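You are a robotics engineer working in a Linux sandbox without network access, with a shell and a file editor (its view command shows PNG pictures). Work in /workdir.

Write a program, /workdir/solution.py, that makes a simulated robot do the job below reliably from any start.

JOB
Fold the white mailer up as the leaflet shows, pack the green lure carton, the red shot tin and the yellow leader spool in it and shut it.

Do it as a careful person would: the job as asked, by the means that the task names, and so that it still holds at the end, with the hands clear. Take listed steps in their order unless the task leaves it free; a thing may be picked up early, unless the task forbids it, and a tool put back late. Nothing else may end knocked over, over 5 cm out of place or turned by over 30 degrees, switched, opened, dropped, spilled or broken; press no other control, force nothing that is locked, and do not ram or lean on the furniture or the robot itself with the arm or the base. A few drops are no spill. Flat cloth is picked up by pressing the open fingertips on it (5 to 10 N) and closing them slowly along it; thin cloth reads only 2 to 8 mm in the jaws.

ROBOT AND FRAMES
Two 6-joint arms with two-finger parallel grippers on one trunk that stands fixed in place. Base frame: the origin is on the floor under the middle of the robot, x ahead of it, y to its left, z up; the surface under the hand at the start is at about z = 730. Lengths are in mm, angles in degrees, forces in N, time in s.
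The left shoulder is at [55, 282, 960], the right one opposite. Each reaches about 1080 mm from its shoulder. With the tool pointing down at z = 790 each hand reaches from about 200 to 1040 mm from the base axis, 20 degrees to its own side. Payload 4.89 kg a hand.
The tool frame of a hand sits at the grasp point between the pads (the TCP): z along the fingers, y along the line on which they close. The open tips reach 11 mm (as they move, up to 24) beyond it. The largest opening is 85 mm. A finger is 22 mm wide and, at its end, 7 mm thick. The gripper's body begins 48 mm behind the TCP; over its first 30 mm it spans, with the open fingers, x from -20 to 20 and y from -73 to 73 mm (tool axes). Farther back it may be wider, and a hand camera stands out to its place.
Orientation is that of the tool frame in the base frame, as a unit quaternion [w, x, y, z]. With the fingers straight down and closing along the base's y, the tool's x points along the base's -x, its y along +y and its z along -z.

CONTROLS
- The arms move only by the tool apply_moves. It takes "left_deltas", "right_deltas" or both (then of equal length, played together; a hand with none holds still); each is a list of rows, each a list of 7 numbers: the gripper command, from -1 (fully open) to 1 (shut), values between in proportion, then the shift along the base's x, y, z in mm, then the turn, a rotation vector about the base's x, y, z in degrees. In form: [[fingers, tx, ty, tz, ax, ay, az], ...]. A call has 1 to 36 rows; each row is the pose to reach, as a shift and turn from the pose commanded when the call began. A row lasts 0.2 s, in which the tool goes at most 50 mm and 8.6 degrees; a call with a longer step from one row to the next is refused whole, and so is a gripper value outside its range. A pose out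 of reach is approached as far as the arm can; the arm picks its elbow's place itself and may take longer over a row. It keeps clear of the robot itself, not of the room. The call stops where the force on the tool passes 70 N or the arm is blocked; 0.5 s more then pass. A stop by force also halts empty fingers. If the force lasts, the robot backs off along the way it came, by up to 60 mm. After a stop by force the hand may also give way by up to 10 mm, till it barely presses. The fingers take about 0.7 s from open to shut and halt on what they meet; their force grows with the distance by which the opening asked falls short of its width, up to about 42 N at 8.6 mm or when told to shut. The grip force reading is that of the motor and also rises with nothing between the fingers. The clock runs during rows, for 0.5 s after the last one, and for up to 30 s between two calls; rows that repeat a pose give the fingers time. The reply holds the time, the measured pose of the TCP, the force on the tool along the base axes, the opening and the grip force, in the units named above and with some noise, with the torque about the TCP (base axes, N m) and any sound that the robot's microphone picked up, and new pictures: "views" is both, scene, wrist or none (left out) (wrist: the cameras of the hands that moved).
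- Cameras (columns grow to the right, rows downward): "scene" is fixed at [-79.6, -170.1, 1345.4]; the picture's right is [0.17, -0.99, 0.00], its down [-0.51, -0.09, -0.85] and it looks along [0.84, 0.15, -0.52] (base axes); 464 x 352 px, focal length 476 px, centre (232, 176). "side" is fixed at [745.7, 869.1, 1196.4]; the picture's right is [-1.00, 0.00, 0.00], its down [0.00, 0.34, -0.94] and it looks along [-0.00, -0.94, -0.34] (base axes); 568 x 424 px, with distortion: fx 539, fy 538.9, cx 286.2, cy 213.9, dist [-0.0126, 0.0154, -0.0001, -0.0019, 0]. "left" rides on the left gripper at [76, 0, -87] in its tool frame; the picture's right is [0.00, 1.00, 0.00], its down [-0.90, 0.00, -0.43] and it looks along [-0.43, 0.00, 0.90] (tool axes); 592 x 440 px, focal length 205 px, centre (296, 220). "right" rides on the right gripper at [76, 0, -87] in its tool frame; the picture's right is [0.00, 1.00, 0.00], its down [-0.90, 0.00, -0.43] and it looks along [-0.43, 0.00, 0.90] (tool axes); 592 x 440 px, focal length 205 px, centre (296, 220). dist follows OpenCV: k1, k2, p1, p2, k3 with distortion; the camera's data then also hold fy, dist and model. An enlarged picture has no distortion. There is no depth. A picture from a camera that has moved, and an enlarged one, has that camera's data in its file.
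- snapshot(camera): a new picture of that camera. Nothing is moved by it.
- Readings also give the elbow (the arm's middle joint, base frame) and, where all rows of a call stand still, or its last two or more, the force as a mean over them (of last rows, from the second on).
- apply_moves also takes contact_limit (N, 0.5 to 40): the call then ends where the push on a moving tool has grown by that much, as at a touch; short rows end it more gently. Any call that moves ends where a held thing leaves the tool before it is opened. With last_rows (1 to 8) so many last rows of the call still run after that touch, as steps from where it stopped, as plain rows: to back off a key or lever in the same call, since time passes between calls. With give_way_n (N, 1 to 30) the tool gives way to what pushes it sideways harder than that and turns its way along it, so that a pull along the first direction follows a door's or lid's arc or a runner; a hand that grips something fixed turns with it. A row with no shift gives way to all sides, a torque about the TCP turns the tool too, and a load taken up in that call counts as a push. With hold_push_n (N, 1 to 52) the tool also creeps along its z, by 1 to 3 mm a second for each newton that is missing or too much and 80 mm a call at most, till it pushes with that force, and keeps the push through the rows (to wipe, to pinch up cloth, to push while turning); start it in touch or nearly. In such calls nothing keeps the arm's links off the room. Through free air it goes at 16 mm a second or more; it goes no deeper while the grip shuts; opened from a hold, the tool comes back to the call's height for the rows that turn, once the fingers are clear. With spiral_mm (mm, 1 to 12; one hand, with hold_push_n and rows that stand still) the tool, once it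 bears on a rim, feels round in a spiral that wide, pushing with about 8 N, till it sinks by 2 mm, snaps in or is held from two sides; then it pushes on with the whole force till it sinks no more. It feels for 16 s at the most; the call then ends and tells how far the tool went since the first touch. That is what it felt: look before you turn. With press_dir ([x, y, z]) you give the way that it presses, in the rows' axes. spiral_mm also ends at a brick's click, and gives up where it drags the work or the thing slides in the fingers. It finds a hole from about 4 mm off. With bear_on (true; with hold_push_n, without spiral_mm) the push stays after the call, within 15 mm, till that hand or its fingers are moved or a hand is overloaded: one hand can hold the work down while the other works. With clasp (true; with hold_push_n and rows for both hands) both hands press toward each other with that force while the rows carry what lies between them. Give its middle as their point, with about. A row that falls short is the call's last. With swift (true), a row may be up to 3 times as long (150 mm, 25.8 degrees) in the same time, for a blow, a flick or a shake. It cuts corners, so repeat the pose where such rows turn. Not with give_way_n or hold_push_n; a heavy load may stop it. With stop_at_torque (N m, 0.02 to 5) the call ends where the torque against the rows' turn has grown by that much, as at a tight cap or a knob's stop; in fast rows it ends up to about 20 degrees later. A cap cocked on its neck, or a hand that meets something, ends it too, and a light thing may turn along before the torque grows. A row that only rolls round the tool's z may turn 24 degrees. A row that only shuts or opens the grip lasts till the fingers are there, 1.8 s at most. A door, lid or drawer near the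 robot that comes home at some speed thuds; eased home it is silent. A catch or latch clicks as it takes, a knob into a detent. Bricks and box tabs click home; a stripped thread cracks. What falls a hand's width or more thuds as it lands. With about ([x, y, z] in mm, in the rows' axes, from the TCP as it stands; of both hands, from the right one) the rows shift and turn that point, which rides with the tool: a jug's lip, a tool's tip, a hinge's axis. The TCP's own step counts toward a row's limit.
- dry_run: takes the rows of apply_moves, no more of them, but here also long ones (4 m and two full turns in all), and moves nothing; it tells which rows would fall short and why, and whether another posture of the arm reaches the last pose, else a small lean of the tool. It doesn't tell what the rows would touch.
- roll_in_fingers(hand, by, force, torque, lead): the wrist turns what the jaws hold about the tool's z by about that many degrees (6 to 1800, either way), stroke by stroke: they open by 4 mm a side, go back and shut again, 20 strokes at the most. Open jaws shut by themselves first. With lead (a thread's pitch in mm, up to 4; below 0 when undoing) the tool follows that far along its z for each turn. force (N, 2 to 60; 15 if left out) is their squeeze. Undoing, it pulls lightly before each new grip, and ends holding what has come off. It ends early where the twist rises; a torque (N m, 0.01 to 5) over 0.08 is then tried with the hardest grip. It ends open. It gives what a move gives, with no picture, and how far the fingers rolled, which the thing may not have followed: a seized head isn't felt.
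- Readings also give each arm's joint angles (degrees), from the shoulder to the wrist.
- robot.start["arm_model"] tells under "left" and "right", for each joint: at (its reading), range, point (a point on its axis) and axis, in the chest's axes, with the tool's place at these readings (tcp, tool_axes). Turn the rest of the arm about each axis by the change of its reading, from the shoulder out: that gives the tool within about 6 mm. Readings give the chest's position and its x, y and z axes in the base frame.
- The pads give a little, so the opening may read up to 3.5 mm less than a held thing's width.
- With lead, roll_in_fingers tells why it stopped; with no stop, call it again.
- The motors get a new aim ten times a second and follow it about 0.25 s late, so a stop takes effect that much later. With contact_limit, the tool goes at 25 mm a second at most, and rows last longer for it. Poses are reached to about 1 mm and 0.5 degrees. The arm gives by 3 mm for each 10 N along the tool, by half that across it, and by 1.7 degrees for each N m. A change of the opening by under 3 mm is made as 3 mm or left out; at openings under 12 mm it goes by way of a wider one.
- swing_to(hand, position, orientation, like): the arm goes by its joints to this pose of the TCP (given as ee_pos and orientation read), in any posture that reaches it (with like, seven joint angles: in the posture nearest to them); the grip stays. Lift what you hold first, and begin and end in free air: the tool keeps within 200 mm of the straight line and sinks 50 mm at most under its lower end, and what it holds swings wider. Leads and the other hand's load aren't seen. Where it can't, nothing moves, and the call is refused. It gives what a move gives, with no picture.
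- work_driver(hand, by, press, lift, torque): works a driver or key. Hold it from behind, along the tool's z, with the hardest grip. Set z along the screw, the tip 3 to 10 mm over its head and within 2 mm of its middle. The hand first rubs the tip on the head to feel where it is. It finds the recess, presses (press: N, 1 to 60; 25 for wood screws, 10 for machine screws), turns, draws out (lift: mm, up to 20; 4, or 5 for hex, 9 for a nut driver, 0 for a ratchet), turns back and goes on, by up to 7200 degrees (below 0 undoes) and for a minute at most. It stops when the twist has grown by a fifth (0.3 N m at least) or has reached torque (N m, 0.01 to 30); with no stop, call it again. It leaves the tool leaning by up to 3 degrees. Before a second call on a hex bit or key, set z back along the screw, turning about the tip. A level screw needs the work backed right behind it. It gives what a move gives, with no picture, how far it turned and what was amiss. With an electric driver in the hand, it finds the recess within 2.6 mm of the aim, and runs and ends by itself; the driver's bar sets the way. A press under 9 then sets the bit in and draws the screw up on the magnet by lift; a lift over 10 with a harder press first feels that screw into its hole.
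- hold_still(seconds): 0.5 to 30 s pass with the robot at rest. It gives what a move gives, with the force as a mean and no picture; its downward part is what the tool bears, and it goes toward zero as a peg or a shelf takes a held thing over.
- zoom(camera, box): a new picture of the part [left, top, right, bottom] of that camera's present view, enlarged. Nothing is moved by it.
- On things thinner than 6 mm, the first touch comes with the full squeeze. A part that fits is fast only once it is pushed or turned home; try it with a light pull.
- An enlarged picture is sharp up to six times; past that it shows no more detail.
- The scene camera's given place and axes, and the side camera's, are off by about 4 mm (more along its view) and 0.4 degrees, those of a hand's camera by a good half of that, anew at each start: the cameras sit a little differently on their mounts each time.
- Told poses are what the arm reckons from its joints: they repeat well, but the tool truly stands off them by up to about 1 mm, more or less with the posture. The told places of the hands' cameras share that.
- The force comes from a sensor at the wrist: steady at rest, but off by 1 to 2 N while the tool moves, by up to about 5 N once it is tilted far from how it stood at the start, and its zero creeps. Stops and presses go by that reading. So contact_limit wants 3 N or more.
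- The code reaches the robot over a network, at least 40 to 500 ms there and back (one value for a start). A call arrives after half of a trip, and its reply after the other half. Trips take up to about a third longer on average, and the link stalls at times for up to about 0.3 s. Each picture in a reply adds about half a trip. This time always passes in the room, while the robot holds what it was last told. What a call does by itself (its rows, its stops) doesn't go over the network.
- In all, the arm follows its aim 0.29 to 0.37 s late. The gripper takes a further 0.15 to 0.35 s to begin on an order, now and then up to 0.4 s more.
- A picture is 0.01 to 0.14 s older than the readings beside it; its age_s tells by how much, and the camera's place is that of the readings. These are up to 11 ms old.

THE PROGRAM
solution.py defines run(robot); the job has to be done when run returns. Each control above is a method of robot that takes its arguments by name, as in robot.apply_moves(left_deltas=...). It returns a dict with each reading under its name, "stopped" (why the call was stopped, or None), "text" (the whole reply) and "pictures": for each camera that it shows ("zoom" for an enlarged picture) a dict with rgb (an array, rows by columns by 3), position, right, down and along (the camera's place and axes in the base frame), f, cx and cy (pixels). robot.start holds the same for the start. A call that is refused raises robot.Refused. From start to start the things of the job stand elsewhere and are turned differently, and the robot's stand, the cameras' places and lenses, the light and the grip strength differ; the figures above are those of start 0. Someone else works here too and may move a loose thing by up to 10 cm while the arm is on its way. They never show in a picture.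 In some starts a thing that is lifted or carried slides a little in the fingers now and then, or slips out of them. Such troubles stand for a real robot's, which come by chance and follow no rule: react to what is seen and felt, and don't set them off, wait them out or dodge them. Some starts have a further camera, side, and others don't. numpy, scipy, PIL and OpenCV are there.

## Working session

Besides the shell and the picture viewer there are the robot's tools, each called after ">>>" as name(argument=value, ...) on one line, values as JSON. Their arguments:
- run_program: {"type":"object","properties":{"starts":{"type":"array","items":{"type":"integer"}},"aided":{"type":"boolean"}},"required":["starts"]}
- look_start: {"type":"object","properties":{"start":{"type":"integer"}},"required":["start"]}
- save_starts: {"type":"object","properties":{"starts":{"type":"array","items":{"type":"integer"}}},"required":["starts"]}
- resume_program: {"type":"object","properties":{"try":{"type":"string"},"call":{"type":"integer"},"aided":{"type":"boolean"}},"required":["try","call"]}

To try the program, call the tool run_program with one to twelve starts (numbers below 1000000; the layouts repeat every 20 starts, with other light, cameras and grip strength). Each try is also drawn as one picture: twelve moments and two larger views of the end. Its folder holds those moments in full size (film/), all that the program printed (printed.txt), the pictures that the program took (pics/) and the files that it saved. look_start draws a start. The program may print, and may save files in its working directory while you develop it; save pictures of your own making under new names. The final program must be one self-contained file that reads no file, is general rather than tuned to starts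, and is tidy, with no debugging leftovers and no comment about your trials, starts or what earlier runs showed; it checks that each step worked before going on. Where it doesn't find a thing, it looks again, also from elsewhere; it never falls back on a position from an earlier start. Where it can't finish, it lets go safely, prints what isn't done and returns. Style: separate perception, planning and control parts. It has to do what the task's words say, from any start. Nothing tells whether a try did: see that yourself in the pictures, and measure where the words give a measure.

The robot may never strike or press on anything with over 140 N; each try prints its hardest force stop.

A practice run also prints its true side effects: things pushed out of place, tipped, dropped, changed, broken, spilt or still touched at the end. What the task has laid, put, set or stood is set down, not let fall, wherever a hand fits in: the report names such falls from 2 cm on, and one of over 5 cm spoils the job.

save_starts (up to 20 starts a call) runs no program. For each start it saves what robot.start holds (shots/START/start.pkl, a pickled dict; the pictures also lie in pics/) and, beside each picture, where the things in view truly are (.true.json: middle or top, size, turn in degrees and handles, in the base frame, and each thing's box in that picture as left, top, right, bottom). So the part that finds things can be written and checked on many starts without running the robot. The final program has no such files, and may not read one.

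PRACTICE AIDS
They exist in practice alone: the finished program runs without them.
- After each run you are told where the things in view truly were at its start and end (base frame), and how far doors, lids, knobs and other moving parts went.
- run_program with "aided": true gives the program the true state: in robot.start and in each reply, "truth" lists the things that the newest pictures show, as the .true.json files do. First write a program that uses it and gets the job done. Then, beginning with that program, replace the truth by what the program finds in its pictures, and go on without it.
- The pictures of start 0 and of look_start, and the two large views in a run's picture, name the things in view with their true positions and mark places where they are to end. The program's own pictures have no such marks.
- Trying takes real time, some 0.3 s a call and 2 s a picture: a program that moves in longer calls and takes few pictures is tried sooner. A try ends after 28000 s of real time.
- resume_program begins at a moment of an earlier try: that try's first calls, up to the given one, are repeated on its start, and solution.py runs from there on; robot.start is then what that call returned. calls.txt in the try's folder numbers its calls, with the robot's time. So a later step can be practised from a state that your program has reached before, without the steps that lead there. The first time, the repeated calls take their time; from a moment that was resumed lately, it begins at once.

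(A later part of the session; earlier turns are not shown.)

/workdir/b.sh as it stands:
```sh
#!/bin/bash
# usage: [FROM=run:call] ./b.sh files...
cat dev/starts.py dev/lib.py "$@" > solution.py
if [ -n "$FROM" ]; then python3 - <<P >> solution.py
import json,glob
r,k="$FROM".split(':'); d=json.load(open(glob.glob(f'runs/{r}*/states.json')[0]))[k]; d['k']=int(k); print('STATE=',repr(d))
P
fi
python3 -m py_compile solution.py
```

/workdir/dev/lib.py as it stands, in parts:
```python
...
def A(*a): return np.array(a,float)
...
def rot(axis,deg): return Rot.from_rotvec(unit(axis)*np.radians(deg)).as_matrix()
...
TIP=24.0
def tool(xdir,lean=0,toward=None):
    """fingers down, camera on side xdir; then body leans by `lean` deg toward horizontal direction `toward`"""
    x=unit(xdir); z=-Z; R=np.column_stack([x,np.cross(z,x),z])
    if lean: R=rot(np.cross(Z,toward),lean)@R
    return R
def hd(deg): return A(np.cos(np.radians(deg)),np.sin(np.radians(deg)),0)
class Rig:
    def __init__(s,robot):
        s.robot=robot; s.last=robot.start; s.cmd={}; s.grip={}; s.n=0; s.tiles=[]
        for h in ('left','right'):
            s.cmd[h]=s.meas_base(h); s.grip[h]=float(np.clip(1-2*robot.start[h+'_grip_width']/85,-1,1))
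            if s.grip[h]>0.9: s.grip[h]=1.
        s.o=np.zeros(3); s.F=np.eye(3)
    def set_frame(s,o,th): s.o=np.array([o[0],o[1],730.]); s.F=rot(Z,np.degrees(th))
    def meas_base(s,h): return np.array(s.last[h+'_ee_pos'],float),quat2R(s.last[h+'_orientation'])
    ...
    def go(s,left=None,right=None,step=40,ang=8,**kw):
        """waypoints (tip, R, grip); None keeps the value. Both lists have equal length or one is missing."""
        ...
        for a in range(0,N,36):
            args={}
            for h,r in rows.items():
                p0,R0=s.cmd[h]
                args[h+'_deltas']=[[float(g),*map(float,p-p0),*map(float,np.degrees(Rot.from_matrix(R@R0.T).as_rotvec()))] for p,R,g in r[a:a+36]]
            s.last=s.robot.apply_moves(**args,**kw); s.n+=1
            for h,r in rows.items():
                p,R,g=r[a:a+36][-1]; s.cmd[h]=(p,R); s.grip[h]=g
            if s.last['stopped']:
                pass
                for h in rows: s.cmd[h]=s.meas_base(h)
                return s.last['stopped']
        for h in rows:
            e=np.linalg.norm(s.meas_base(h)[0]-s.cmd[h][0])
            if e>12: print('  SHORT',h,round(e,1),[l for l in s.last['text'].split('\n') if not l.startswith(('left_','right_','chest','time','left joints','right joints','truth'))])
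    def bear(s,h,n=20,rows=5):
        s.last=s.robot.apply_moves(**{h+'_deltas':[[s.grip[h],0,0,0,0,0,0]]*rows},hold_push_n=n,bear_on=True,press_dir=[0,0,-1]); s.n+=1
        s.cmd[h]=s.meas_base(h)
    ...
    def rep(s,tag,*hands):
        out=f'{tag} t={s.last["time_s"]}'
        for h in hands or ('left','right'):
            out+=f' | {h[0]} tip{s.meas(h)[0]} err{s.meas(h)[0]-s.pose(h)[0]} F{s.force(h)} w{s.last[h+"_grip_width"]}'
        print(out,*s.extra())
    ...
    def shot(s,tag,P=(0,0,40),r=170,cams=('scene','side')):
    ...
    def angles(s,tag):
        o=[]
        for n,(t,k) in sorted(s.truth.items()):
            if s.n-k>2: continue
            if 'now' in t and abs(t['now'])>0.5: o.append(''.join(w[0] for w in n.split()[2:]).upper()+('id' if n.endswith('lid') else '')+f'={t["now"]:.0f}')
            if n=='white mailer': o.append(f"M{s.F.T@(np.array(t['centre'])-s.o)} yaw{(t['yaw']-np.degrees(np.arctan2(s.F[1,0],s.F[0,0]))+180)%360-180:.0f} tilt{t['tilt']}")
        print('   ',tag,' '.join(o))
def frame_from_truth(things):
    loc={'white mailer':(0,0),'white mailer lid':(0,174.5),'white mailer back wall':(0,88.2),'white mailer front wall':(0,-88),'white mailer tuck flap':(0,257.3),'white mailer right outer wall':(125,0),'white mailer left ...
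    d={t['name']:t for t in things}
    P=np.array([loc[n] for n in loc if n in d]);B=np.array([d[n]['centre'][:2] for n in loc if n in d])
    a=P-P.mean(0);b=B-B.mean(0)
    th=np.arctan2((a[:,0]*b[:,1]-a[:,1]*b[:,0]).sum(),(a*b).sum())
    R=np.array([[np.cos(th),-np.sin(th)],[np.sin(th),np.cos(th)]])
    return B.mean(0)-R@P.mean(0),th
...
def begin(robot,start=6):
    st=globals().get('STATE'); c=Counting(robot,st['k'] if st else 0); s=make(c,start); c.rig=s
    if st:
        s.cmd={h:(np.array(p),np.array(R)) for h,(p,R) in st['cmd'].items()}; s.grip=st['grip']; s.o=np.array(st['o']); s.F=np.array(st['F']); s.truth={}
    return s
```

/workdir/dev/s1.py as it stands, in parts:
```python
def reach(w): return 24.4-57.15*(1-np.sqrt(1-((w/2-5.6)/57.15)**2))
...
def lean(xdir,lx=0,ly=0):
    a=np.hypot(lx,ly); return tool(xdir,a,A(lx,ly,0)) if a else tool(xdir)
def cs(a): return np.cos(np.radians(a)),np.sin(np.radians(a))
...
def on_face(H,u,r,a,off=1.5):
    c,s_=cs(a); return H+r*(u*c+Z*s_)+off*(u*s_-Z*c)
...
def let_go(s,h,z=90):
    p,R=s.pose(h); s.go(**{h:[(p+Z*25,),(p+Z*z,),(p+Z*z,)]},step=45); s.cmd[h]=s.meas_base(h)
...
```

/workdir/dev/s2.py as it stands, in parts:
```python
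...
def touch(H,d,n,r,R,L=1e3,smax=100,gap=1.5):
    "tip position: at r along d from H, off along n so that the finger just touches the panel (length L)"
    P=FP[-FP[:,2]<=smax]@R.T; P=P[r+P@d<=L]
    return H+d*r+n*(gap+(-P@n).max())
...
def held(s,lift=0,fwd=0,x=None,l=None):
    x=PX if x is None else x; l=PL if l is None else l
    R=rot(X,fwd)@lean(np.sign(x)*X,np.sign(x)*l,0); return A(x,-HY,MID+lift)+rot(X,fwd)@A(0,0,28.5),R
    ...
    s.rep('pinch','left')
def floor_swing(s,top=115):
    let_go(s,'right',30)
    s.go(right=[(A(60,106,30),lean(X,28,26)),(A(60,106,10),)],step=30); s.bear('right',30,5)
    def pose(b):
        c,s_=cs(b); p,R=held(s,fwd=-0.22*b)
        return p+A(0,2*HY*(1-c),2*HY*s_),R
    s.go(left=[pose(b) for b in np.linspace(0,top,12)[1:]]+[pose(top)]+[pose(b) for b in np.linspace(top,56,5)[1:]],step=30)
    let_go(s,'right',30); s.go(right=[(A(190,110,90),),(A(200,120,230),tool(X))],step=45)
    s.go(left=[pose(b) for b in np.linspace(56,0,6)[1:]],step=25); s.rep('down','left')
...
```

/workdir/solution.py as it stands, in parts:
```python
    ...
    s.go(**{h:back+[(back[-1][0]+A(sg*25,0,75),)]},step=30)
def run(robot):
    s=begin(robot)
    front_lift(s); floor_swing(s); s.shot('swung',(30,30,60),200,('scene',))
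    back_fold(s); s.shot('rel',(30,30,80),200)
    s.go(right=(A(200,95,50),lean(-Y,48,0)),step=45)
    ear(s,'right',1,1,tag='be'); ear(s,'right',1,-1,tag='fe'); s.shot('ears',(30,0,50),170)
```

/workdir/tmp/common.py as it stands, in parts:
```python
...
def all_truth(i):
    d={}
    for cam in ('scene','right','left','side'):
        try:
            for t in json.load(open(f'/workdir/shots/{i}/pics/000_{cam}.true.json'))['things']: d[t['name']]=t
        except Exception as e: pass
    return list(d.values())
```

View /workdir/runs/020_start6/film.png

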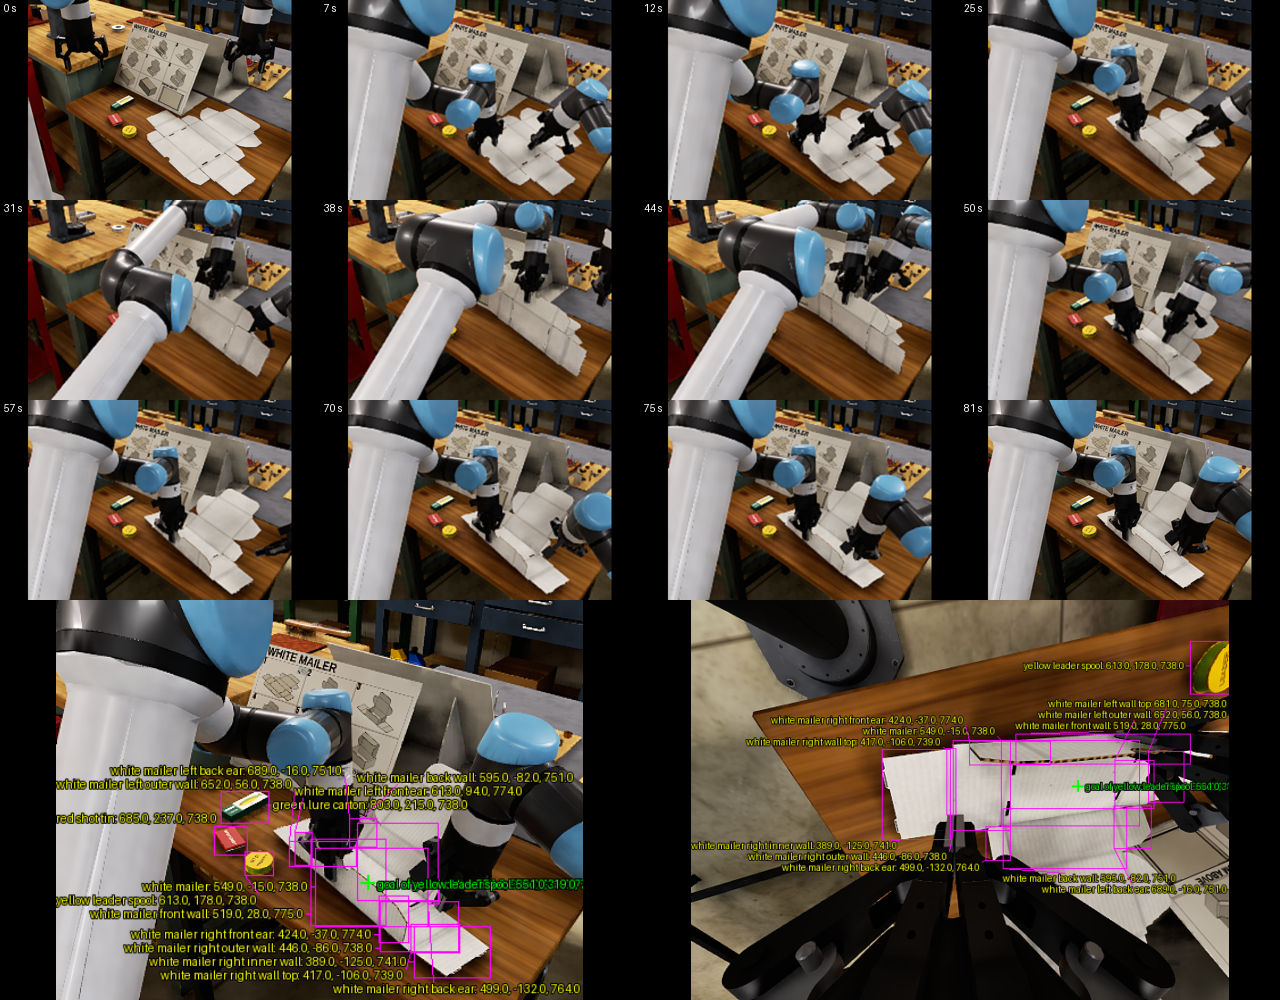

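```bash
cd /workdir; head -c 1500 runs/020_start6/printed.txt; cat runs/020_start6/calls.txt | tr '\n' ';'; python3 - <<'P'
import pickle,json
d=pickle.load(open('shots/6/start.pkl','rb'))
print(d.keys()); print(json.dumps(d['arm_model']))
print(d['text'][:1500])
P
```

```text
pinch t=21.8 | l tip[-30.  -55.2  31.2] err[0.  1.2 1.2] F[0.2 1.9 0.4] w3.2
  SHORT right 14.2 []
  SHORT left 107.3 ['left hand out of reach, approached as far as the arm can: row 11 (row 11: joint 3 at its end (1 is at the shoulder); short by 13.0 mm and 1.0 degrees)']
  SHORT right 12.1 []
down t=37.6 | l tip[-30.1  79.3 131.4] err[0. 0. 0.] F[-0.4 -1.5 -0.5] w2.8 stops so far: 1, the hardest at 70 N stopped in row 4 (left hand): the force on the tool passed its limit at 70 N (the readings are from after the stop); the commanded pose is now the measured one
    swung M[-0.8 66.2 58. ] yaw-0 tilt96 BW=96 FW=15 LBE=1 LOW=-2 RFE=-2
100 t=44.3 | l tip[-31.9  69.7 128. ] err[-1.8 -9.6 -3.4] F[ 2.4 -2.2 -1.8] w3.2 | r tip[ 26.4  96.6 159.5] err[0. 0. 0.] F[-0.8  1.4  0.9] w0.0 stops so far: 2, the hardest at 70 N stopped in row 11 (right hand): the force on the tool passed its limit at 70 N (the readings are from after the stop) (hand on the other arm); the commanded pose is now the measured one
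    100 M[-0.6 68.5 60. ] yaw-0 tilt86 BW=84 FW=27 LBE=1 LIW=-2 LOW=-5 LWT=-2 Lid=2 RFE=-2
150 t=49.3 | l tip[-31.  -68.5  26.2] err[-1.  -8.1 -3.5] F[ 0.3 -1.3  1.4] w2.8 | r tip[36.  14.9 30.5] err[1.  0.7 0.1] F[-0.1  0.3  0.9] w0.0 stops so far: 2, the hardest at 70 N
    150 M[ -1.1 -11.2   8. ] yaw-0 tilt6 BW=46 FW=78 LWT=-1 RBE=1 RFE=-2 RLW=1 ROW=1
160 t=52.5 | l tip[-31.  -68.6  26.1] err[-1.  -8.2 -3.6] F[ 0.3 -1.3  1. ] w2.8 | r tip[35.8 10.2 22.6] err[ 0.8  0.4 -0.1] F[-0.3  1 4.8 s apply_moves;2 6.5 s apply_moves;3 8.7 s apply_moves;4 12.2 s apply_moves;5 15.4 s apply_moves;6 19.1 s apply_moves;7 21.8 s apply_moves;8 23.6 s apply_moves;9 25.5 s apply_moves;10 27.6 s apply_moves;11 31.1 s apply_moves;12 32.9 s apply_moves;13 35.9 s apply_moves;14 37.6 s apply_moves;15 38.1 s zoom;16 41.0 s apply_moves;17 44.3 s apply_moves;18 44.9 s zoom;19 49.3 s apply_moves;20 50.0 s zoom;21 50.7 s zoom;22 52.5 s apply_moves;23 53.0 s zoom;24 57.1 s apply_moves;25 57.6 s zoom;26 58.4 s zoom;27 60.1 s apply_moves;28 61.7 s apply_moves;29 64.9 s apply_moves;30 65.4 s zoom;31 70.2 s apply_moves;32 71.9 s apply_moves;33 75.5 s apply_moves;34 76.0 s zoom;35 78.8 s apply_moves;36 79.3 s zoom;37 80.1 s zoom;dict_keys(['stopped', 'text', 'time_s', 'left_ee_pos', 'left_orientation', 'left_wrist_force', 'left_ft_torque', 'left_grip_width', 'left_gripper_force', 'left_joint angles', 'left_elbow', 'right_ee_pos', 'right_orientation', 'right_wrist_force', 'right_ft_torque', 'right_grip_width', 'right_gripper_force', 'right_joint angles', 'right_elbow', 'chest position', 'chest axes', 'pictures', 'arm_model'])
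{"left": {"at": [-0.82, 5.73, 0.0, 101.94, 107.69, 89.99, -0.83], "range": [[-170.0, 170.0], [-95.0, 112.0], [0.0, 0.0], [2.0, 164.0], [-66.0, 273.0], [-170.0, 170.0], [-175.0, 175.0]], "point": [[60.0, 420.0, 0.0], [62.0, 282.0, 0.0], [62.0, 282.0, 0.0], [102.6, 413.6, 422.9], [476.0, 418.9, 303.8], [477.8, 291.9, 303.8], [577.8, 293.3, 203.9]], "axis": [[0.0, 0.0, -1.0], [-0.0142, 0.9999, 0.0], [0.0, 0.0, 0.0], [-0.0142, 0.9999, 0.0], [0.0142, -0.9999, 0.0], [0.9999, 0.0142, 0.0002], [-0.0002, 0.0001, 1.0]], "slides": [false, false, false, false, false, false, false], "tcp": [577.9, 293.3, 61.8], "tool_axes": [[-1.0, 0.0002, -0.0002], [0.0002, 1.0, -0.0001], [0.0002, -0.0001, -1.0]]}, "right": {"at": [9.05, 10.78, 0.0, 98.92, 109.62, 90.0, 9.12], "range": [[-170.0, 170.0], [-95.0, 112.0], [0.0, 0.0], [2.0, 164.0], [-66.0, 273.0], [-170.0, 170.0], [-175.0, 175.0]], "point": [[60.0, -420.0, 0.0], [38.3, -283.7, 0.0], [38.3, -283.7, 0.0], [137.4, -400.6, 417.5], [501.9, -342.5, 285.3], [481.9, -217.1, 285.3], [580.5, -201.4, 185.2]], "axis": [[0.0, 0.0, 1.0], [-0.1573, 0.9875, 0.0], [0.0, 0.0, 0.0], [-0.1573, 0.9875, 0.0], [0.1573, -0.9875, 0.0], [-0.9875, -0.1573, 0.0014], [-0.0014, -0.0002, -1.0]], "slides": [false, false, false, false, false, false, false], "tcp": [580.3, -201.4, 43.1], "tool_axes": [[-1.0, 0.0012, 0.0014], [0.0012, 1.0, -0.0002], [-0.0014, -0.0002, -1.0]]}}
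time_s: 0.0
left_ee_pos: [577.7, 293.4, 1021.7]
left_orientation: [0.0, 0.0, 1.0, 0.0]
left_wrist_force: [0.0, 0.0, 0.0]
left_ft_torque: [0.0, 0.0, 0.0]
left_grip_width: 85.2
left_gripper_force: 0.0
left_joint angles: [-0.8, 5.7, 0.0, 101.9, 107.7, 90.0, -0.8]
left_elbow: [103.1, 414.1, 1383.1]
right_ee_pos: [580.5, -201.5, 1003.1]
right_orientation: [-0.001, 0.001, 1.0, 0.0]
right_wrist_force: [0.0, 0.0, 0.0]
right_ft_torque: [0.0, 0.0, 0.0]
right_grip_width: 85.2
right_gripper_force: 0.1
right_joint angles: [9.1, 10.8, 0.0, 98.9, 109.6, 90.0, 9.1]
right_elbow: [137.0, -400.9, 1377.0]
chest position: [-0.1, -0.1, 960.0]
chest axes: [[1.0, 0.0, 0.0], [0.0, 1.0, 0.0], [0.0, 0.0, 1.0]]
```

```bash
cd /workdir
cat > tmp/lay.py <<'E'
import sys; sys.path.insert(0,'tmp'); from common import *
import pickle
np.set_printoptions(precision=0,suppress=True,linewidth=200)
for i in range(20):
    T=all_truth(i); o,th=frame_from_truth(T); R=np.array([[np.cos(th),-np.sin(th)],[np.sin(th),np.cos(th)]])
    L=lambda p:R.T@(np.array(p[:2])-o); d={t['name']:t for t in T}
    st=pickle.load(open(f'shots/{i}/start.pkl','rb')); c=st['chest position']
    lb,rb=L([60,420]),L([60,-420]); lf=d.get('leaflet')
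    it=lambda n:(np.r_[L(d[n]['centre']),(d[n]['yaw']-np.degrees(th)+90)%180-90] if n in d else None)
    print(i,o,round(np.degrees(th)),'L',lb,round(np.hypot(*lb)),'R',rb,round(np.hypot(*rb)),'leaf',it('leaflet'),'C',it('green lure carton'),'T',it('red shot tin'),'S',L(d['yellow leader spool']['centre']),'side' in st['pictures'])
E
python3 tmp/lay.py
```

```text
0 [ 574. -135.] -149 L [ 156. -740.] 756 R [587. -19.] 587 leaf None C [-325.   14.    1.] T [-346.  -99.  -29.] S [-463.  -49.] True
1 [ 588. -100.] -142 L [  96. -734.] 741 R [613. -72.] 617 leaf None C [-301.  -49.  -86.] T [-396.  -97.   78.] S [-534.  -99.] True
2 [ 551. -189.] -144 L [  37. -782.] 783 R [ 532. -104.] 542 leaf None C [-482.  -27.   71.] T [-358.  -76.  -30.] S [-295.   25.] True
3 [ 522. -180.] -141 L [ -12. -757.] 757 R [ 511. -100.] 521 leaf None C [-302.   45.   71.] T [-447.   15.   37.] S [-332.  -81.] True
4 [ 490. -194.] -138 L [ -87. -744.] 749 R [ 472. -117.] 486 leaf [-308.  376.    3.] C [-262.  -97.  -49.] T [-427.  -28.  -13.] S [-460. -148.] True
5 [672. -99.] -139 L [ 128. -792.] 802 R [ 674. -154.] 691 leaf None C [-277.   44.  -83.] T [-352.   88.   16.] S [-411.   -2.] True
6 [536. -49.] -147 L [ 143. -653.] 668 R [601.  51.] 604 leaf None C [-368.  -76.  -79.] T [-281. -159.   -6.] S [-188. -148.] True
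7 [ 621. -210.] -138 L [  -5. -844.] 844 R [ 557. -220.] 599 leaf None C [-328.  -71.   70.] T [-483.  -94.  -79.] S [-223. -143.] True
8 [ 605. -201.] -134 L [ -61. -824.] 826 R [ 538. -236.] 588 leaf None C [-515.  -23.  -47.] T [-366.    2.   32.] S [-316.  -84.] True
9 [ 524. -110.] -129 L [-120. -694.] 704 R [ 533. -166.] 558 leaf None C [-384.   39.  -27.] T [-536.   39.   40.] S [-329.  143.] True
10 [ 560. -176.] -148 L [ 104. -771.] 778 R [553. -61.] 556 leaf None C [-207. -137.  -56.] T [-420.  -71.  -20.] S [-395. -166.] True
11 [ 608. -209.] -155 L [ 229. -802.] 834 R [585. -42.] 587 leaf None C [-245. -131.   55.] T [-372. -208.   79.] S [-428. -125.] True
12 [ 458. -162.] -127 L [-224. -669.] 705 R [ 446. -162.] 474 leaf None C [-343.   40.  -69.] T [-284.  151.  -89.] S [-404.  165.] True
13 [610. -49.] -146 L [ 188. -698.] 723 R [663.  -5.] 663 leaf None C [-318.   57.    7.] T [-465. -100.   22.] S [-359.  -63.] True
14 [ 618. -161.] -134 L [ -24. -805.] 805 R [ 576. -216.] 615 leaf None C [-274.   -5.  -73.] T [-362.  -34.  -82.] S [-444.  -70.] True
15 [ 605. -158.] -128 L [-113. -786.] 794 R [ 544. -264.] 605 leaf None C [-321.   17.   10.] T [-460.  115.   36.] S [-446.  -27.] True
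16 [ 498. -184.] -158 L [ 177. -725.] 746 R [495.  53.] 497 leaf None C [-180. -143.   27.] T [-316. -180.   74.] S [-300.  -36.] True
17 [ 523. -174.] -132 L [-136. -740.] 753 R [ 492. -182.] 524 leaf None C [-285.  110.   77.] T [-398.   91.  -59.] S [-446.    8.] True
18 [362. 234.] -104 L [-108. -338.] 355 R [ 708. -137.] 721 leaf None C [-316. -121.  -87.] T [-390.  -23.   59.] S [-393. -144.] True
19 [ 545. -108.] -129 L [-110. -708.] 717 R [ 547. -184.] 577 leaf None C [-315.   65.  -54.] T [-473.   28.   81.] S [-398.  -48.] True
```

```bash
cd /workdir
cat > dev/model.py <<'E'
def card_panels():
    HY,HX=56.4,93.2
    arc=lambda cx,cy,r,a0,a1,n=5:[(cx+r*np.cos(a),cy+r*np.sin(a)) for a in np.radians(np.linspace(a0,a1,n))]
    P={'floor':(None,None,None,[(-HX,-HY),(HX,-HY),(HX,HY),(-HX,HY)]),
       'front':('floor',(0,-HY),(0,-1),[(90,-HY),(-90,-HY),(-90,-119.4)]+arc(0,-119.4,10.5,180,0)+[(90,-119.4)]),
       'back':('floor',(0,HY),(0,1),[(-90,HY),(90,HY),(90,119.4),(-90,119.4)]),
       'lid':('back',(0,119.4),(0,1),[(-82,119.4),(82,119.4),(82,229),(-82,229)]),
       'tuck':('lid',(0,229),(0,1),[(-77,229),(77,229)]+arc(55,263.5,22,0,90)+arc(-55,263.5,22,90,180))}
    for n,g in (('L',-1),('R',1)):
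        m=lambda pts,e=1:[(g*x,e*y) for x,y in pts][::g*e]
        ear=[(90,58.9),(141,58.9),(141,102.4),(117,115.4),(90,116.9)]
        P['fear'+n]=('front',(g*90,0),(g,0),m(ear,-1)); P['bear'+n]=('back',(g*90,0),(g,0),m(ear))
        P['wing'+n]=('lid',(g*82,0),(g,0),m([(82,122),(135,168),(135,204),(82,222)]))
        P['outer'+n]=('floor',(g*HX,0),(g,0),m([(HX,-57.5),(156.3,-57.5),(156.3,57.5),(HX,57.5)]))
        P['top'+n]=('outer'+n,(g*156.3,0),(g,0),m([(156.3,-55),(163,-55),(163,55),(156.3,55)]))
        P['inner'+n]=('top'+n,(g*163,0),(g,0),m([(163,-53.5),(223.5,-50.5),(223.5,50.5),(163,53.5)]))
    return P
PANELS=card_panels()
def placements(angles):
    T={}
    for n,(par,h,u,_) in PANELS.items():
        if par is None: T[n]=(np.eye(3),np.zeros(3)); continue
        R=rot(np.cross(A(*u,0),Z),angles.get(n,0)); H=A(*h,1.5); Rp,tp=T[par]
        T[n]=(Rp@R,Rp@(H-R@H)+tp)
    return T
def _samples(poly):
    poly=np.array(poly,float); lo,hi=poly.min(0),poly.max(0)
    G=np.mgrid[lo[0]:hi[0]:4,lo[1]:hi[1]:4].reshape(2,-1).T
    G=G[[cv2.pointPolygonTest(poly.astype(np.float32),(float(x),float(y)),False)>0 for x,y in G]]
    E=np.vstack([np.linspace(a,b,int(np.linalg.norm(b-a)/2)+2) for a,b in zip(poly,np.roll(poly,-1,0))])
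    S=np.vstack([G.reshape(-1,2),E]); return np.c_[S,np.full(len(S),1.5)]
SAMPLES={n:_samples(p[3]) for n,p in PANELS.items()}
def hand_dist(P,tip,R,w=0,smin=0):
    Q=(P-tip)@R; s=-Q[:,2]; x=Q[:,0]; y=abs(Q[:,1]); s0=max(TIP-reach(w),smin)
    def box(sa,sb,hx,ya,yb): 
        d=np.stack([np.maximum(sa-s,s-sb),abs(x)-hx,np.maximum(ya-y,y-yb)]); return np.linalg.norm(np.maximum(d,0),axis=0)+np.minimum(d.max(0),0)
    e=TIP-reach(w); lo=w/2 if w>4 else -99
    D=[box(s0,e+40,11,lo,w/2+6.5),box(max(e+7,s0),e+42,11,lo,w/2+13)]
    for sa in range(44,80,4): D.append(box(sa+e*.3,100,19.5,lo*(80-sa)/40 if w>4 else -99,min(np.interp(sa+2,[40,48,80],[13,30,60])+w/2,np.interp(w,[0,42,85],[60,65,73]))))
    D.append(box(72,100,19.5,-99,45)); D.append(np.maximum(np.hypot(x,y)-42,100-s)); D.append(np.linalg.norm(np.maximum(np.stack([abs(x-72)-26,y-22,abs(s-122)-24]),0),axis=0))
    return np.min(D,0)
def clear(angles,tip,R,w=0,lim=12,smin=0):
    T=placements(angles); o={}
    for n,S in SAMPLES.items():
        d=hand_dist(S@T[n][0].T+T[n][1],tip,R,w,smin).min()-1.5
        if d<lim: o[n]=round(float(d))
    return o
E
cat > tmp/t1.py <<'E'
exec(''.join(open('dev/'+f+'.py').read() for f in ('lib','s1','model','s2')))
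for lid in (-25,-40):
  print('lid',lid)
  for lx,ly in ((15,-20),(25,-15),(30,-10),(25,-25)):
    out=[]
    for a,r,z,gap in ((-22,62,25,6),(-22,40,25,6),(-20,40,25,1.5),(0,40,22,1.5),(30,38,18,1.5),(60,34,14,1.5)):
        c,s_=cs(a); R=lean(-Y,lx,ly); H=A(90,HY+z*.14,z); d=A(c,-s_,0); n=A(s_,c,0)
        p=H+d*r+n*8
        ang_=dict(back=82,lid=lid,front=90,bearR=a)
        while clear(ang_,p,R).get('bearR',99)<gap-1.5: p=p+n
        out.append((p.round().tolist(),{k:v for k,v in clear(ang_,p,R,lim=8).items() if k!='bearR'}))
    print(lx,ly,*out)
E
python3 tmp/t1.py
```

```text
lid -25
15 -20 ([138.0, 107.0, 25.0], {'wingR': -13}) ([111.0, 115.0, 25.0], {'lid': -6, 'wingR': -21}) ([118.0, 101.0, 25.0], {'lid': 2, 'wingR': -15}) ([130.0, 88.0, 22.0], {'wingR': -5}) ([136.0, 63.0, 18.0], {}) ([123.0, 38.0, 14.0], {'outerR': 6})
25 -15 ([139.0, 104.0, 25.0], {'wingR': -10}) ([114.0, 106.0, 25.0], {'wingR': -19}) ([118.0, 99.0, 25.0], {'wingR': -14}) ([130.0, 84.0, 22.0], {'wingR': -2}) ([133.0, 58.0, 18.0], {}) ([120.0, 36.0, 14.0], {'outerR': 6})
30 -10 ([140.0, 103.0, 25.0], {'wingR': -6}) ([115.0, 104.0, 25.0], {'wingR': -20}) ([119.0, 97.0, 25.0], {'wingR': -14}) ([130.0, 81.0, 22.0], {'wingR': -3}) ([131.0, 55.0, 18.0], {}) ([120.0, 36.0, 14.0], {'outerR': 6})
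25 -25 ([137.0, 110.0, 25.0], {'wingR': -7}) ([108.0, 122.0, 25.0], {'lid': 4, 'wingR': -20}) ([116.0, 105.0, 25.0], {'wingR': -11}) ([130.0, 90.0, 22.0], {'wingR': 1}) ([135.0, 62.0, 18.0], {}) ([122.0, 37.0, 14.0], {'outerR': 4})
lid -40
15 -20 ([138.0, 107.0, 25.0], {'wingR': -9}) ([111.0, 115.0, 25.0], {'lid': -1, 'wingR': -21}) ([118.0, 101.0, 25.0], {'wingR': -12}) ([130.0, 88.0, 22.0], {'wingR': -2}) ([136.0, 63.0, 18.0], {}) ([123.0, 38.0, 14.0], {'outerR': 6})
25 -15 ([139.0, 104.0, 25.0], {'wingR': -6}) ([114.0, 106.0, 25.0], {'wingR': -15}) ([118.0, 99.0, 25.0], {'wingR': -10}) ([130.0, 84.0, 22.0], {'wingR': 2}) ([133.0, 58.0, 18.0], {}) ([120.0, 36.0, 14.0], {'outerR': 6})
30 -10 ([140.0, 103.0, 25.0], {'wingR': -3}) ([115.0, 104.0, 25.0], {'wingR': -15}) ([119.0, 97.0, 25.0], {'wingR': -10}) ([130.0, 81.0, 22.0], {'wingR': 3}) ([131.0, 55.0, 18.0], {}) ([120.0, 36.0, 14.0], {'outerR': 6})
25 -25 ([137.0, 110.0, 25.0], {'wingR': -4}) ([108.0, 122.0, 25.0], {'wingR': -19}) ([116.0, 105.0, 25.0], {'wingR': -8}) ([130.0, 90.0, 22.0], {'wingR': 6}) ([135.0, 62.0, 18.0], {}) ([122.0, 37.0, 14.0], {'outerR': 4})
```

```bash
cd /workdir; cat > tmp/t1.py <<'E'
exec(''.join(open('dev/'+f+'.py').read() for f in ('lib','s1','model','s2')))
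for lid in (-10,-30):
  print('lid',lid)
  for lx,ly in ((10,-15),(20,-15),(25,-20),(30,-10)):
    out=[]
    for a,r,z,gap in ((-22,50,25,6),(-15,48,25,1.5),(0,47,24,1.5),(30,44,22,1.5),(60,38,20,1.5),(90,34,18,1.5),(120,34,18,1.5),(155,34,18,1.5)):
        c,s_=cs(a); R=lean(X,lx*min(1,(170-a)/140),ly); H=A(90,HY+z*.14,z); d=A(c,-s_,0); n=A(s_,c,0)
        p=H+d*r+n*8
        ang_=dict(back=82,lid=lid,front=90,bearR=max(a,-15))
        while clear(dict(ang_,bearR=a),p,R).get('bearR',99)<gap-1.5: p=p+n
        out.append((p.round().astype(int).tolist(),{k:v for k,v in clear(ang_,p,R,lim=8).items() if k!='bearR'}))
    print(lx,ly,*out)
E
python3 tmp/t1.py
```

```text
lid -10
10 -15 ([121, 116, 25], {'wingR': -24}) ([130, 96, 25], {'wingR': -14}) ([137, 86, 24], {'wingR': -6}) ([141, 60, 22], {'wingR': 0}) ([125, 36, 20], {'wingR': 6}) ([102, 25, 18], {}) ([86, 22, 18], {}) ([65, 32, 18], {})
20 -15 ([125, 107, 25], {'wingR': -11}) ([130, 96, 25], {'wingR': -5}) ([137, 85, 24], {'wingR': 4}) ([139, 56, 22], {}) ([124, 35, 20], {'wingR': 7}) ([102, 25, 18], {}) ([85, 22, 18], {}) ([65, 32, 18], {})
25 -20 ([124, 110, 25], {'wingR': -4}) ([129, 99, 25], {'wingR': 3}) ([137, 87, 24], {}) ([139, 56, 22], {}) ([123, 34, 20], {}) ([102, 25, 18], {'fearR': 5}) ([84, 23, 18], {'front': 3, 'fearR': 3}) ([65, 33, 18], {})
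30 -10 ([125, 106, 25], {'wingR': 1}) ([130, 95, 25], {'wingR': 6}) ([137, 82, 24], {}) ([137, 53, 22], {}) ([122, 34, 20], {'wingR': 3}) ([102, 25, 18], {'wingR': 6}) ([84, 23, 18], {'wingR': 7}) ([65, 32, 18], {'lid': 0, 'wingR': 0})
lid -30
10 -15 ([121, 116, 25], {'wingR': -20}) ([130, 96, 25], {'wingR': -13}) ([137, 86, 24], {'wingR': -6}) ([141, 60, 22], {'wingR': 2}) ([125, 36, 20], {}) ([102, 25, 18], {}) ([86, 22, 18], {}) ([65, 32, 18], {})
20 -15 ([125, 107, 25], {'wingR': -4}) ([130, 96, 25], {'wingR': 0}) ([137, 85, 24], {'wingR': 7}) ([139, 56, 22], {}) ([124, 35, 20], {}) ([102, 25, 18], {}) ([85, 22, 18], {}) ([65, 32, 18], {})
25 -20 ([124, 110, 25], {'wingR': 2}) ([129, 99, 25], {'wingR': 6}) ([137, 87, 24], {}) ([139, 56, 22], {}) ([123, 34, 20], {}) ([102, 25, 18], {'fearR': 5}) ([84, 23, 18], {'front': 3, 'fearR': 3}) ([65, 33, 18], {})
30 -10 ([125, 106, 25], {'wingR': 8}) ([130, 95, 25], {}) ([137, 82, 24], {}) ([137, 53, 22], {}) ([122, 34, 20], {}) ([102, 25, 18], {}) ([84, 23, 18], {}) ([65, 32, 18], {})
```

```bash
cd /workdir; python3 - <<'P'
s=open('dev/lib.py').read()
s=s.replace("""            if s.last['stopped']:
                pass
""","""            if 'out of reach' in s.last['text'] or (s.last['stopped'] and 'contact_limit' not in kw):
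                s.rep('ABORT'); raise Abort
            if s.last['stopped']:
""").replace("class Rig:","class Abort(Exception): pass\nclass Rig:")
s=s.replace("        for h in rows:\n            e=np.linalg.norm(s.meas_base(h)[0]-s.cmd[h][0])\n            if e>12: print('  SHORT',h,round(e,1),[l for l in s.last['text'].split('\\n') if not l.startswith(('left_','right_','chest','time','left joints','right joints','truth'))])\n","")
s+='''
def run(robot):
    s=begin(robot)
    try: main(s)
    except Abort: s.shot('abort',(0,0,60),220)
'''
open('dev/lib.py','w').write(s)
s=open('dev/s2.py').read()
s=s[:s.index('def floor_swing')]+'''
def shift_frame(s,d,yaw=0): s.set_frame(s.o+s.F@A(d[0],d[1],0),np.arctan2(s.F[1,0],s.F[0,0])+np.radians(yaw))
def floor_swing(s,top=98,sh=(0,-35)):
    let_go(s,'right',30)
    s.go(right=[(A(60,106,30),lean(X,28,22)),(A(60,106,10),)],step=30); s.bear('right',30,5)
    def pose(b,f=0):
        c,s_=cs(b); p,R=held(s,fwd=-0.1*b)
        return p+A(0,2*HY*(1-c),2*HY*s_)+A(*sh,0)*f,R
    s.go(left=[pose(b) for b in np.linspace(0,top,11)[1:]]+[pose(top)]+[pose(b) for b in np.linspace(top,45,5)[1:]],step=30)
    let_go(s,'right',30); s.go(right=[(A(190,110,90),lean(X,15,0)),(A(200,120,200),tool(X))],step=45)
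    s.go(left=[pose(b,1-b/45) for b in np.linspace(45,0,5)[1:]],step=25); shift_frame(s,sh); s.rep('down','left')
def back_fold(s):
    H=A(35,HY,MID); u=Y
    R=tool(X); a0=38
    s.go(right=[(on_face(H,u,205,a0,0)+Y*45+Z*50+X*100,R,1),(on_face(H,u,205,a0,0)+Y*42,)],left=held(s,fwd=25),step=45)
    s.go(right=[(on_face(H,u,r,a,o),lean(X,0,l)) for r,a,o,l in ((200,55,22,0),(180,68,22,12),(150,78,15,28),(120,84,10,38),(85,88,7,42),(52,94,7,42))],step=25)
    s.rep('94'); s.shot('94',(0,0,100),200,('scene',))
    s.go(right=[(on_face(H,u,r,a,o),lean(X,0,l)) for r,a,o,l in ((51,115,6,42),(51,130,5,42),(51,142,4,42),(51,150,4,42))],step=15)
    s.rep('150'); s.shot('150',(0,0,70),200,('scene',))
    s.go(left=held(s,fwd=-3),right=[(on_face(H,u,51,156,4),lean(X,0,44))],step=15,ang=5)
    s.rep('156'); s.shot('156',(0,0,70),200)
    s.go(left=held(s),right=[(on_face(H,u,r,a,o),lean(X,0,l)) for r,a,o,l in ((51,140,4,46),(51,120,6,50),(52,100,8,54),(46,80,12,56))]+[(A(100,100,30),lean(X,20,54)),(A(165,100,30),lean(X,30,35)),(A(165,100,30),lean(X,27,-15))],step=35)
def ear(s,h,sg,e,top=155,tag=None):
    def wp(a,lx,ly,r=34,z=20,gap=1.5):
        c,s_=cs(a); R=lean(sg*X,sg*lx,ly); H=A(sg*90,e*(HY+(.14*z if e>0 else 0)),z)
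        return touch(H,A(sg*c,-e*s_,0),A(sg*s_,e*c,0),r,R,L=51,smax=24 if a<40 else 38,gap=gap),R,1
    if e>0:
        way=[wp(-24,27,-15,48,25,6),wp(0,27,-15,46,24),wp(30,25,-15,42,22),wp(60,20,-14,38),wp(90,14,-12),wp(120,8,-12,z=18),wp(140,5,-12,z=17),wp(top,5,-12,z=17)]
        s.go(**{h:[(way[0][0]+sg*X*35+Z*5,*way[0][1:])]},step=45)
        back=[wp(130,8,-12),wp(100,12,-12),wp(72,16,-12)]
    else:
        way=[wp(-15,5,0,38,28,6)]+[wp(a,5,0,z=28) for a in (0,30,60,90,120,140,top)]
        s.go(**{h:[(way[0][0]+Z*65,*way[0][1:])]},step=45)
        back=[wp(a,5,0,z=28) for a in (130,100,72)]
    s.go(**{h:way},step=22); s.rep('ear',h)
    if tag: s.shot(tag,(sg*50,0,40),150,('scene',))
    s.go(**{h:back+[(back[-1][0]+A(sg*25,0,70),)]},step=30)
'''
open('dev/s2.py','w').write(s)
P
cat > dev/e1.py <<'E'
def main(s):
    floor_swing(s); s.shot('swung',(30,30,60),200,('scene',))
    back_fold(s); s.shot('rel',(30,30,80),200)
    ear(s,'right',1,1,tag='be'); ear(s,'right',1,-1,tag='fe'); s.shot('ears',(30,0,50),170)
E
FROM=020:7 ./b.sh dev/s1.py dev/s2.py dev/e1.py
```

```text
(no output)
```

>>> resume_program(try="020_start6", call=7, aided=true)

```text
start 6: the program ran to its end; ended at 78 s after 29 calls; force stops 0; side effects: order box front is still touched; picture: runs/021_start6/film.png
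truly, at the start (base frame, mm): white mailer middle [536.0, -49.0, 731.0], turned -147.0 degrees; green lure carton middle [803.0, 215.0, 738.0], turned -46.0 degrees; white mailer inside top [538.0, -52.0, 733.0], turned -147.0 degrees; red shot tin middle [685.0, 237.0, 738.0], turned -153.0 degrees; yellow leader spool middle [613.0, 178.0, 738.0], turned 153.0 degrees; white mailer lid middle [631.0, -195.0, 731.0], turned to -0.0 degrees (shut 90.0, open 0.0); white mailer right lid wing middle [543.0, -253.0, 731.0], turned to 0.0 degrees (shut 90.0, open 0.0); white mailer back wall middle [584.0, -123.0, 731.0], turned to -0.0 degrees (shut 90.0, open 0.0); white mailer right back ear middle [487.0, -184.0, 731.0], turned to 0.0 degrees (shut 90.0, open 0.0); white mailer tuck flap middle [677.0, -265.0, 731.0], turned to -0.0 degrees (shut 90.0, open 0.0); white mailer left lid wing middle [720.0, -138.0, 731.0], turned to 0.0 degrees (shut 90.0, open 0.0); white mailer right outer wall middle [431.0, -117.0, 731.0], turned to -0.0 degrees (shut 90.0, open 0.0); white mailer left back ear middle [680.0, -59.0, 731.0], turned to 0.0 degrees (shut 90.0, open 0.0); white mailer right wall top middle [402.0, -136.0, 731.0], turned to 0.0 degrees (shut 90.0, open 0.0); white mailer right inner wall middle [374.0, -155.0, 731.0], turned to 0.0 degrees (shut 90.0, open 0.0); white mailer left outer wall middle [641.0, 19.0, 731.0], turned to -0.0 degrees (shut 90.0, open 0.0)
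truly, at the end (base frame, mm): white mailer middle [519.0, -19.0, 732.0], turned -147.0 degrees; green lure carton middle [803.0, 215.0, 738.0], turned -46.0 degrees; white mailer inside top [521.0, -22.0, 733.0], turned -147.0 degrees; red shot tin middle [685.0, 237.0, 738.0], turned -153.0 degrees; yellow leader spool middle [613.0, 178.0, 738.0], turned 153.0 degrees; white mailer front wall middle [488.0, 28.0, 763.0], turned to 89.7 degrees (shut 90.0, open 0.0); white mailer left front ear middle [584.0, 91.0, 762.0], turned to -0.0 degrees (shut 90.0, open 0.0); white mailer right front ear middle [422.0, -43.0, 762.0], turned to 80.6 degrees (shut 90.0, open 0.0); white mailer left outer wall middle [623.0, 49.0, 732.0], turned to 0.1 degrees (shut 90.0, open 0.0); white mailer right wall top middle [384.0, -106.0, 732.0], turned to -0.0 degrees (shut 90.0, open 0.0); white mailer right outer wall middle [414.0, -87.0, 732.0], turned to 0.0 degrees (shut 90.0, open 0.0); white mailer right inner wall middle [356.0, -125.0, 732.0], turned to -0.0 degrees (shut 90.0, open 0.0); white mailer left wall top middle [653.0, 68.0, 732.0], turned to -0.0 degrees (shut 90.0, open 0.0); white mailer back wall middle [565.0, -90.0, 746.0], turned to 27.2 degrees (shut 90.0, open 0.0); white mailer right back ear middle [468.0, -152.0, 745.0], turned to -1.4 degrees (shut 90.0, open 0.0); white mailer left back ear middle [660.0, -26.0, 745.0], turned to 0.1 degrees (shut 90.0, open 0.0)
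truly, parts that move: white mailer lid turns from 90 (shut) to 0 (open) degrees: -0 at the start, -0.6 to 1 on the way, -0.6 at the end; white mailer right lid wing turns from 90 (shut) to 0 (open) degrees: 0 at the start, -1.5 to 0.9 on the way, -1.4 at the end; white mailer back wall turns from 90 (shut) to 0 (open) degrees: -0 at the start, -0.1 to 43.6 on the way, 27.2 at the end; white mailer right back ear turns from 90 (shut) to 0 (open) degrees: 0 at the start, -1.5 to 1 on the way, -1.4 at the end; white mailer tuck flap turns from 90 (shut) to 0 (open) degrees: -0 at the start, -0 to 66.9 on the way, 66.9 at the end; white mailer left lid wing turns from 90 (shut) to 0 (open) degrees: 0 at the start, 0 to 0 on the way, 0 at the end; white mailer right outer wall turns from 90 (shut) to 0 (open) degrees: -0 at the start, -0 to 0.6 on the way, 0 at the end; white mailer left back ear turns from 90 (shut) to 0 (open) degrees: 0 at the start, 0 to 0.1 on the way, 0.1 at the end
down t=38.6 | l tip[-30.3 -56.4  31.5] err[-0.3  0.   1.5] F[ 2.6 -1.   6.9] w2.8
    swung M[-1.9  0.5  2. ] yaw-0 tilt0 BW=36 FW=90 RBE=1 RLW=1
94 t=45.9 | l tip[-30.2 -68.6  28.4] err[-0.2 -0.1  1.1] F[ 1.  -2.2  4.4] w2.8 | r tip[35.6 58.9 53.4] err[ 0.6 -0.9 -0.4] F[-0.2 -0.1  1.4] w0.0
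    94 M[-1.9  0.5  1. ] yaw-0 tilt0 BW=27 FW=64 RBE=1 RLW=1 TF=67
150 t=48.7 | l tip[-30.3 -68.4  28.4] err[-0.3 -0.   1.1] F[ 0.5 -1.9  5.1] w2.8 | r tip[34.9 14.3 30.1] err[-0.1  0.1 -0.4] F[-0.2  0.6  0.8] w0.0
    150 M[-1.4  1.4  1. ] yaw-0 tilt0 BW=28 FW=64 RBE=1 RLW=1 TF=67
156 t=51.9 | l tip[-29.9 -54.8  31.5] err[0.1 0.1 1.6] F[ 0.8 -1.7  3.5] w2.8 | r tip[35.2 11.6 25.8] err[ 0.2  0.2 -0.1] F[-0.1 -0.   1. ] w0.0
    156 M[-1.1 -0.   2. ] yaw-0 tilt0 BW=29 FW=93 Lid=-1 RBE=1 RLW=1
    rel M[-1.1 -0.   1. ] yaw-0 tilt0 BW=25 FW=90 RBE=1 RLW=-2
ear t=64.8 | r tip[66.1 29.6 16.6] err[ 0.2 -0.3 -0.4] F[ 0.1  0.  -0.4] w0.0
    be M[-1.1 -0.   2. ] yaw-0 tilt0 BW=25 FW=90 RBE=-2 RLW=-1
ear t=73.0 | r tip[ 67.  -26.5  27.7] err[ 0.3 -0.4 -0.3] F[ 0.7  1.7 -0.3] w0.0
    fe M[-1.9  0.5  2. ] yaw-0 tilt0 BW=27 FW=90 RBE=-1 RFE=151
    ears M[-1.9  0.5  2. ] yaw-0 tilt0 BW=27 FW=90 RBE=-1 RFE=81
```

View /workdir/runs/021_start6/sheet.jpg

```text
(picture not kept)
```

```bash
cd /workdir
python3 - <<'P'
s=open('dev/s2.py').read()
a=s.index("    R=tool(X); a0=38"); b=s.index("    s.rep('94')")
s=s[:a]+'''    def edge(a,l,out=0):
        R=lean(X,0,l); return on_face(H,u,226+out,a,0)+R[:,2]*26+R@A(0,np.sign(R[:,1]@Y)*11,0),R,1
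    def face(r,a,l):
        R=lean(X,0,l); c,s_=cs(a); return touch(H,A(0,c,s_),A(0,s_,-c),r,R,L=229),R,1
    p=edge(33,0,14)[0]
    s.go(right=[(p+Z*50+X*100,tool(X),1),(p+X*60,),(p,)],left=held(s,fwd=25),step=45)
    s.go(right=[edge(37,0),edge(46,0),edge(56,8),edge(66,18),face(170,72,30),face(130,80,38),face(85,88,42),face(52,94,42)],step=22)
'''+s[b:]
open('dev/s2.py','w').write(s)
P
cat runs/021_start6/calls.txt | head -16 | tr '\n' ';'
cat > dev/e1.py <<'E'
def main(s):
    back_fold(s); s.shot('rel',(30,30,80),200)
    ear(s,'right',1,1,tag='be'); ear(s,'right',1,-1); s.shot('ears',(30,0,50),170)
E
FROM=021:14 ./b.sh dev/s1.py dev/s2.py dev/e1.py
```

```text
1 4.8 s apply_moves;2 6.5 s apply_moves;3 8.7 s apply_moves;4 12.2 s apply_moves;5 15.4 s apply_moves;6 19.1 s apply_moves;7 21.8 s apply_moves;8 23.6 s apply_moves;9 25.5 s apply_moves;10 27.6 s apply_moves;11 31.8 s apply_moves;12 33.5 s apply_moves;13 36.1 s apply_moves;14 38.6 s apply_moves;15 39.2 s zoom;16 41.9 s apply_moves;
```

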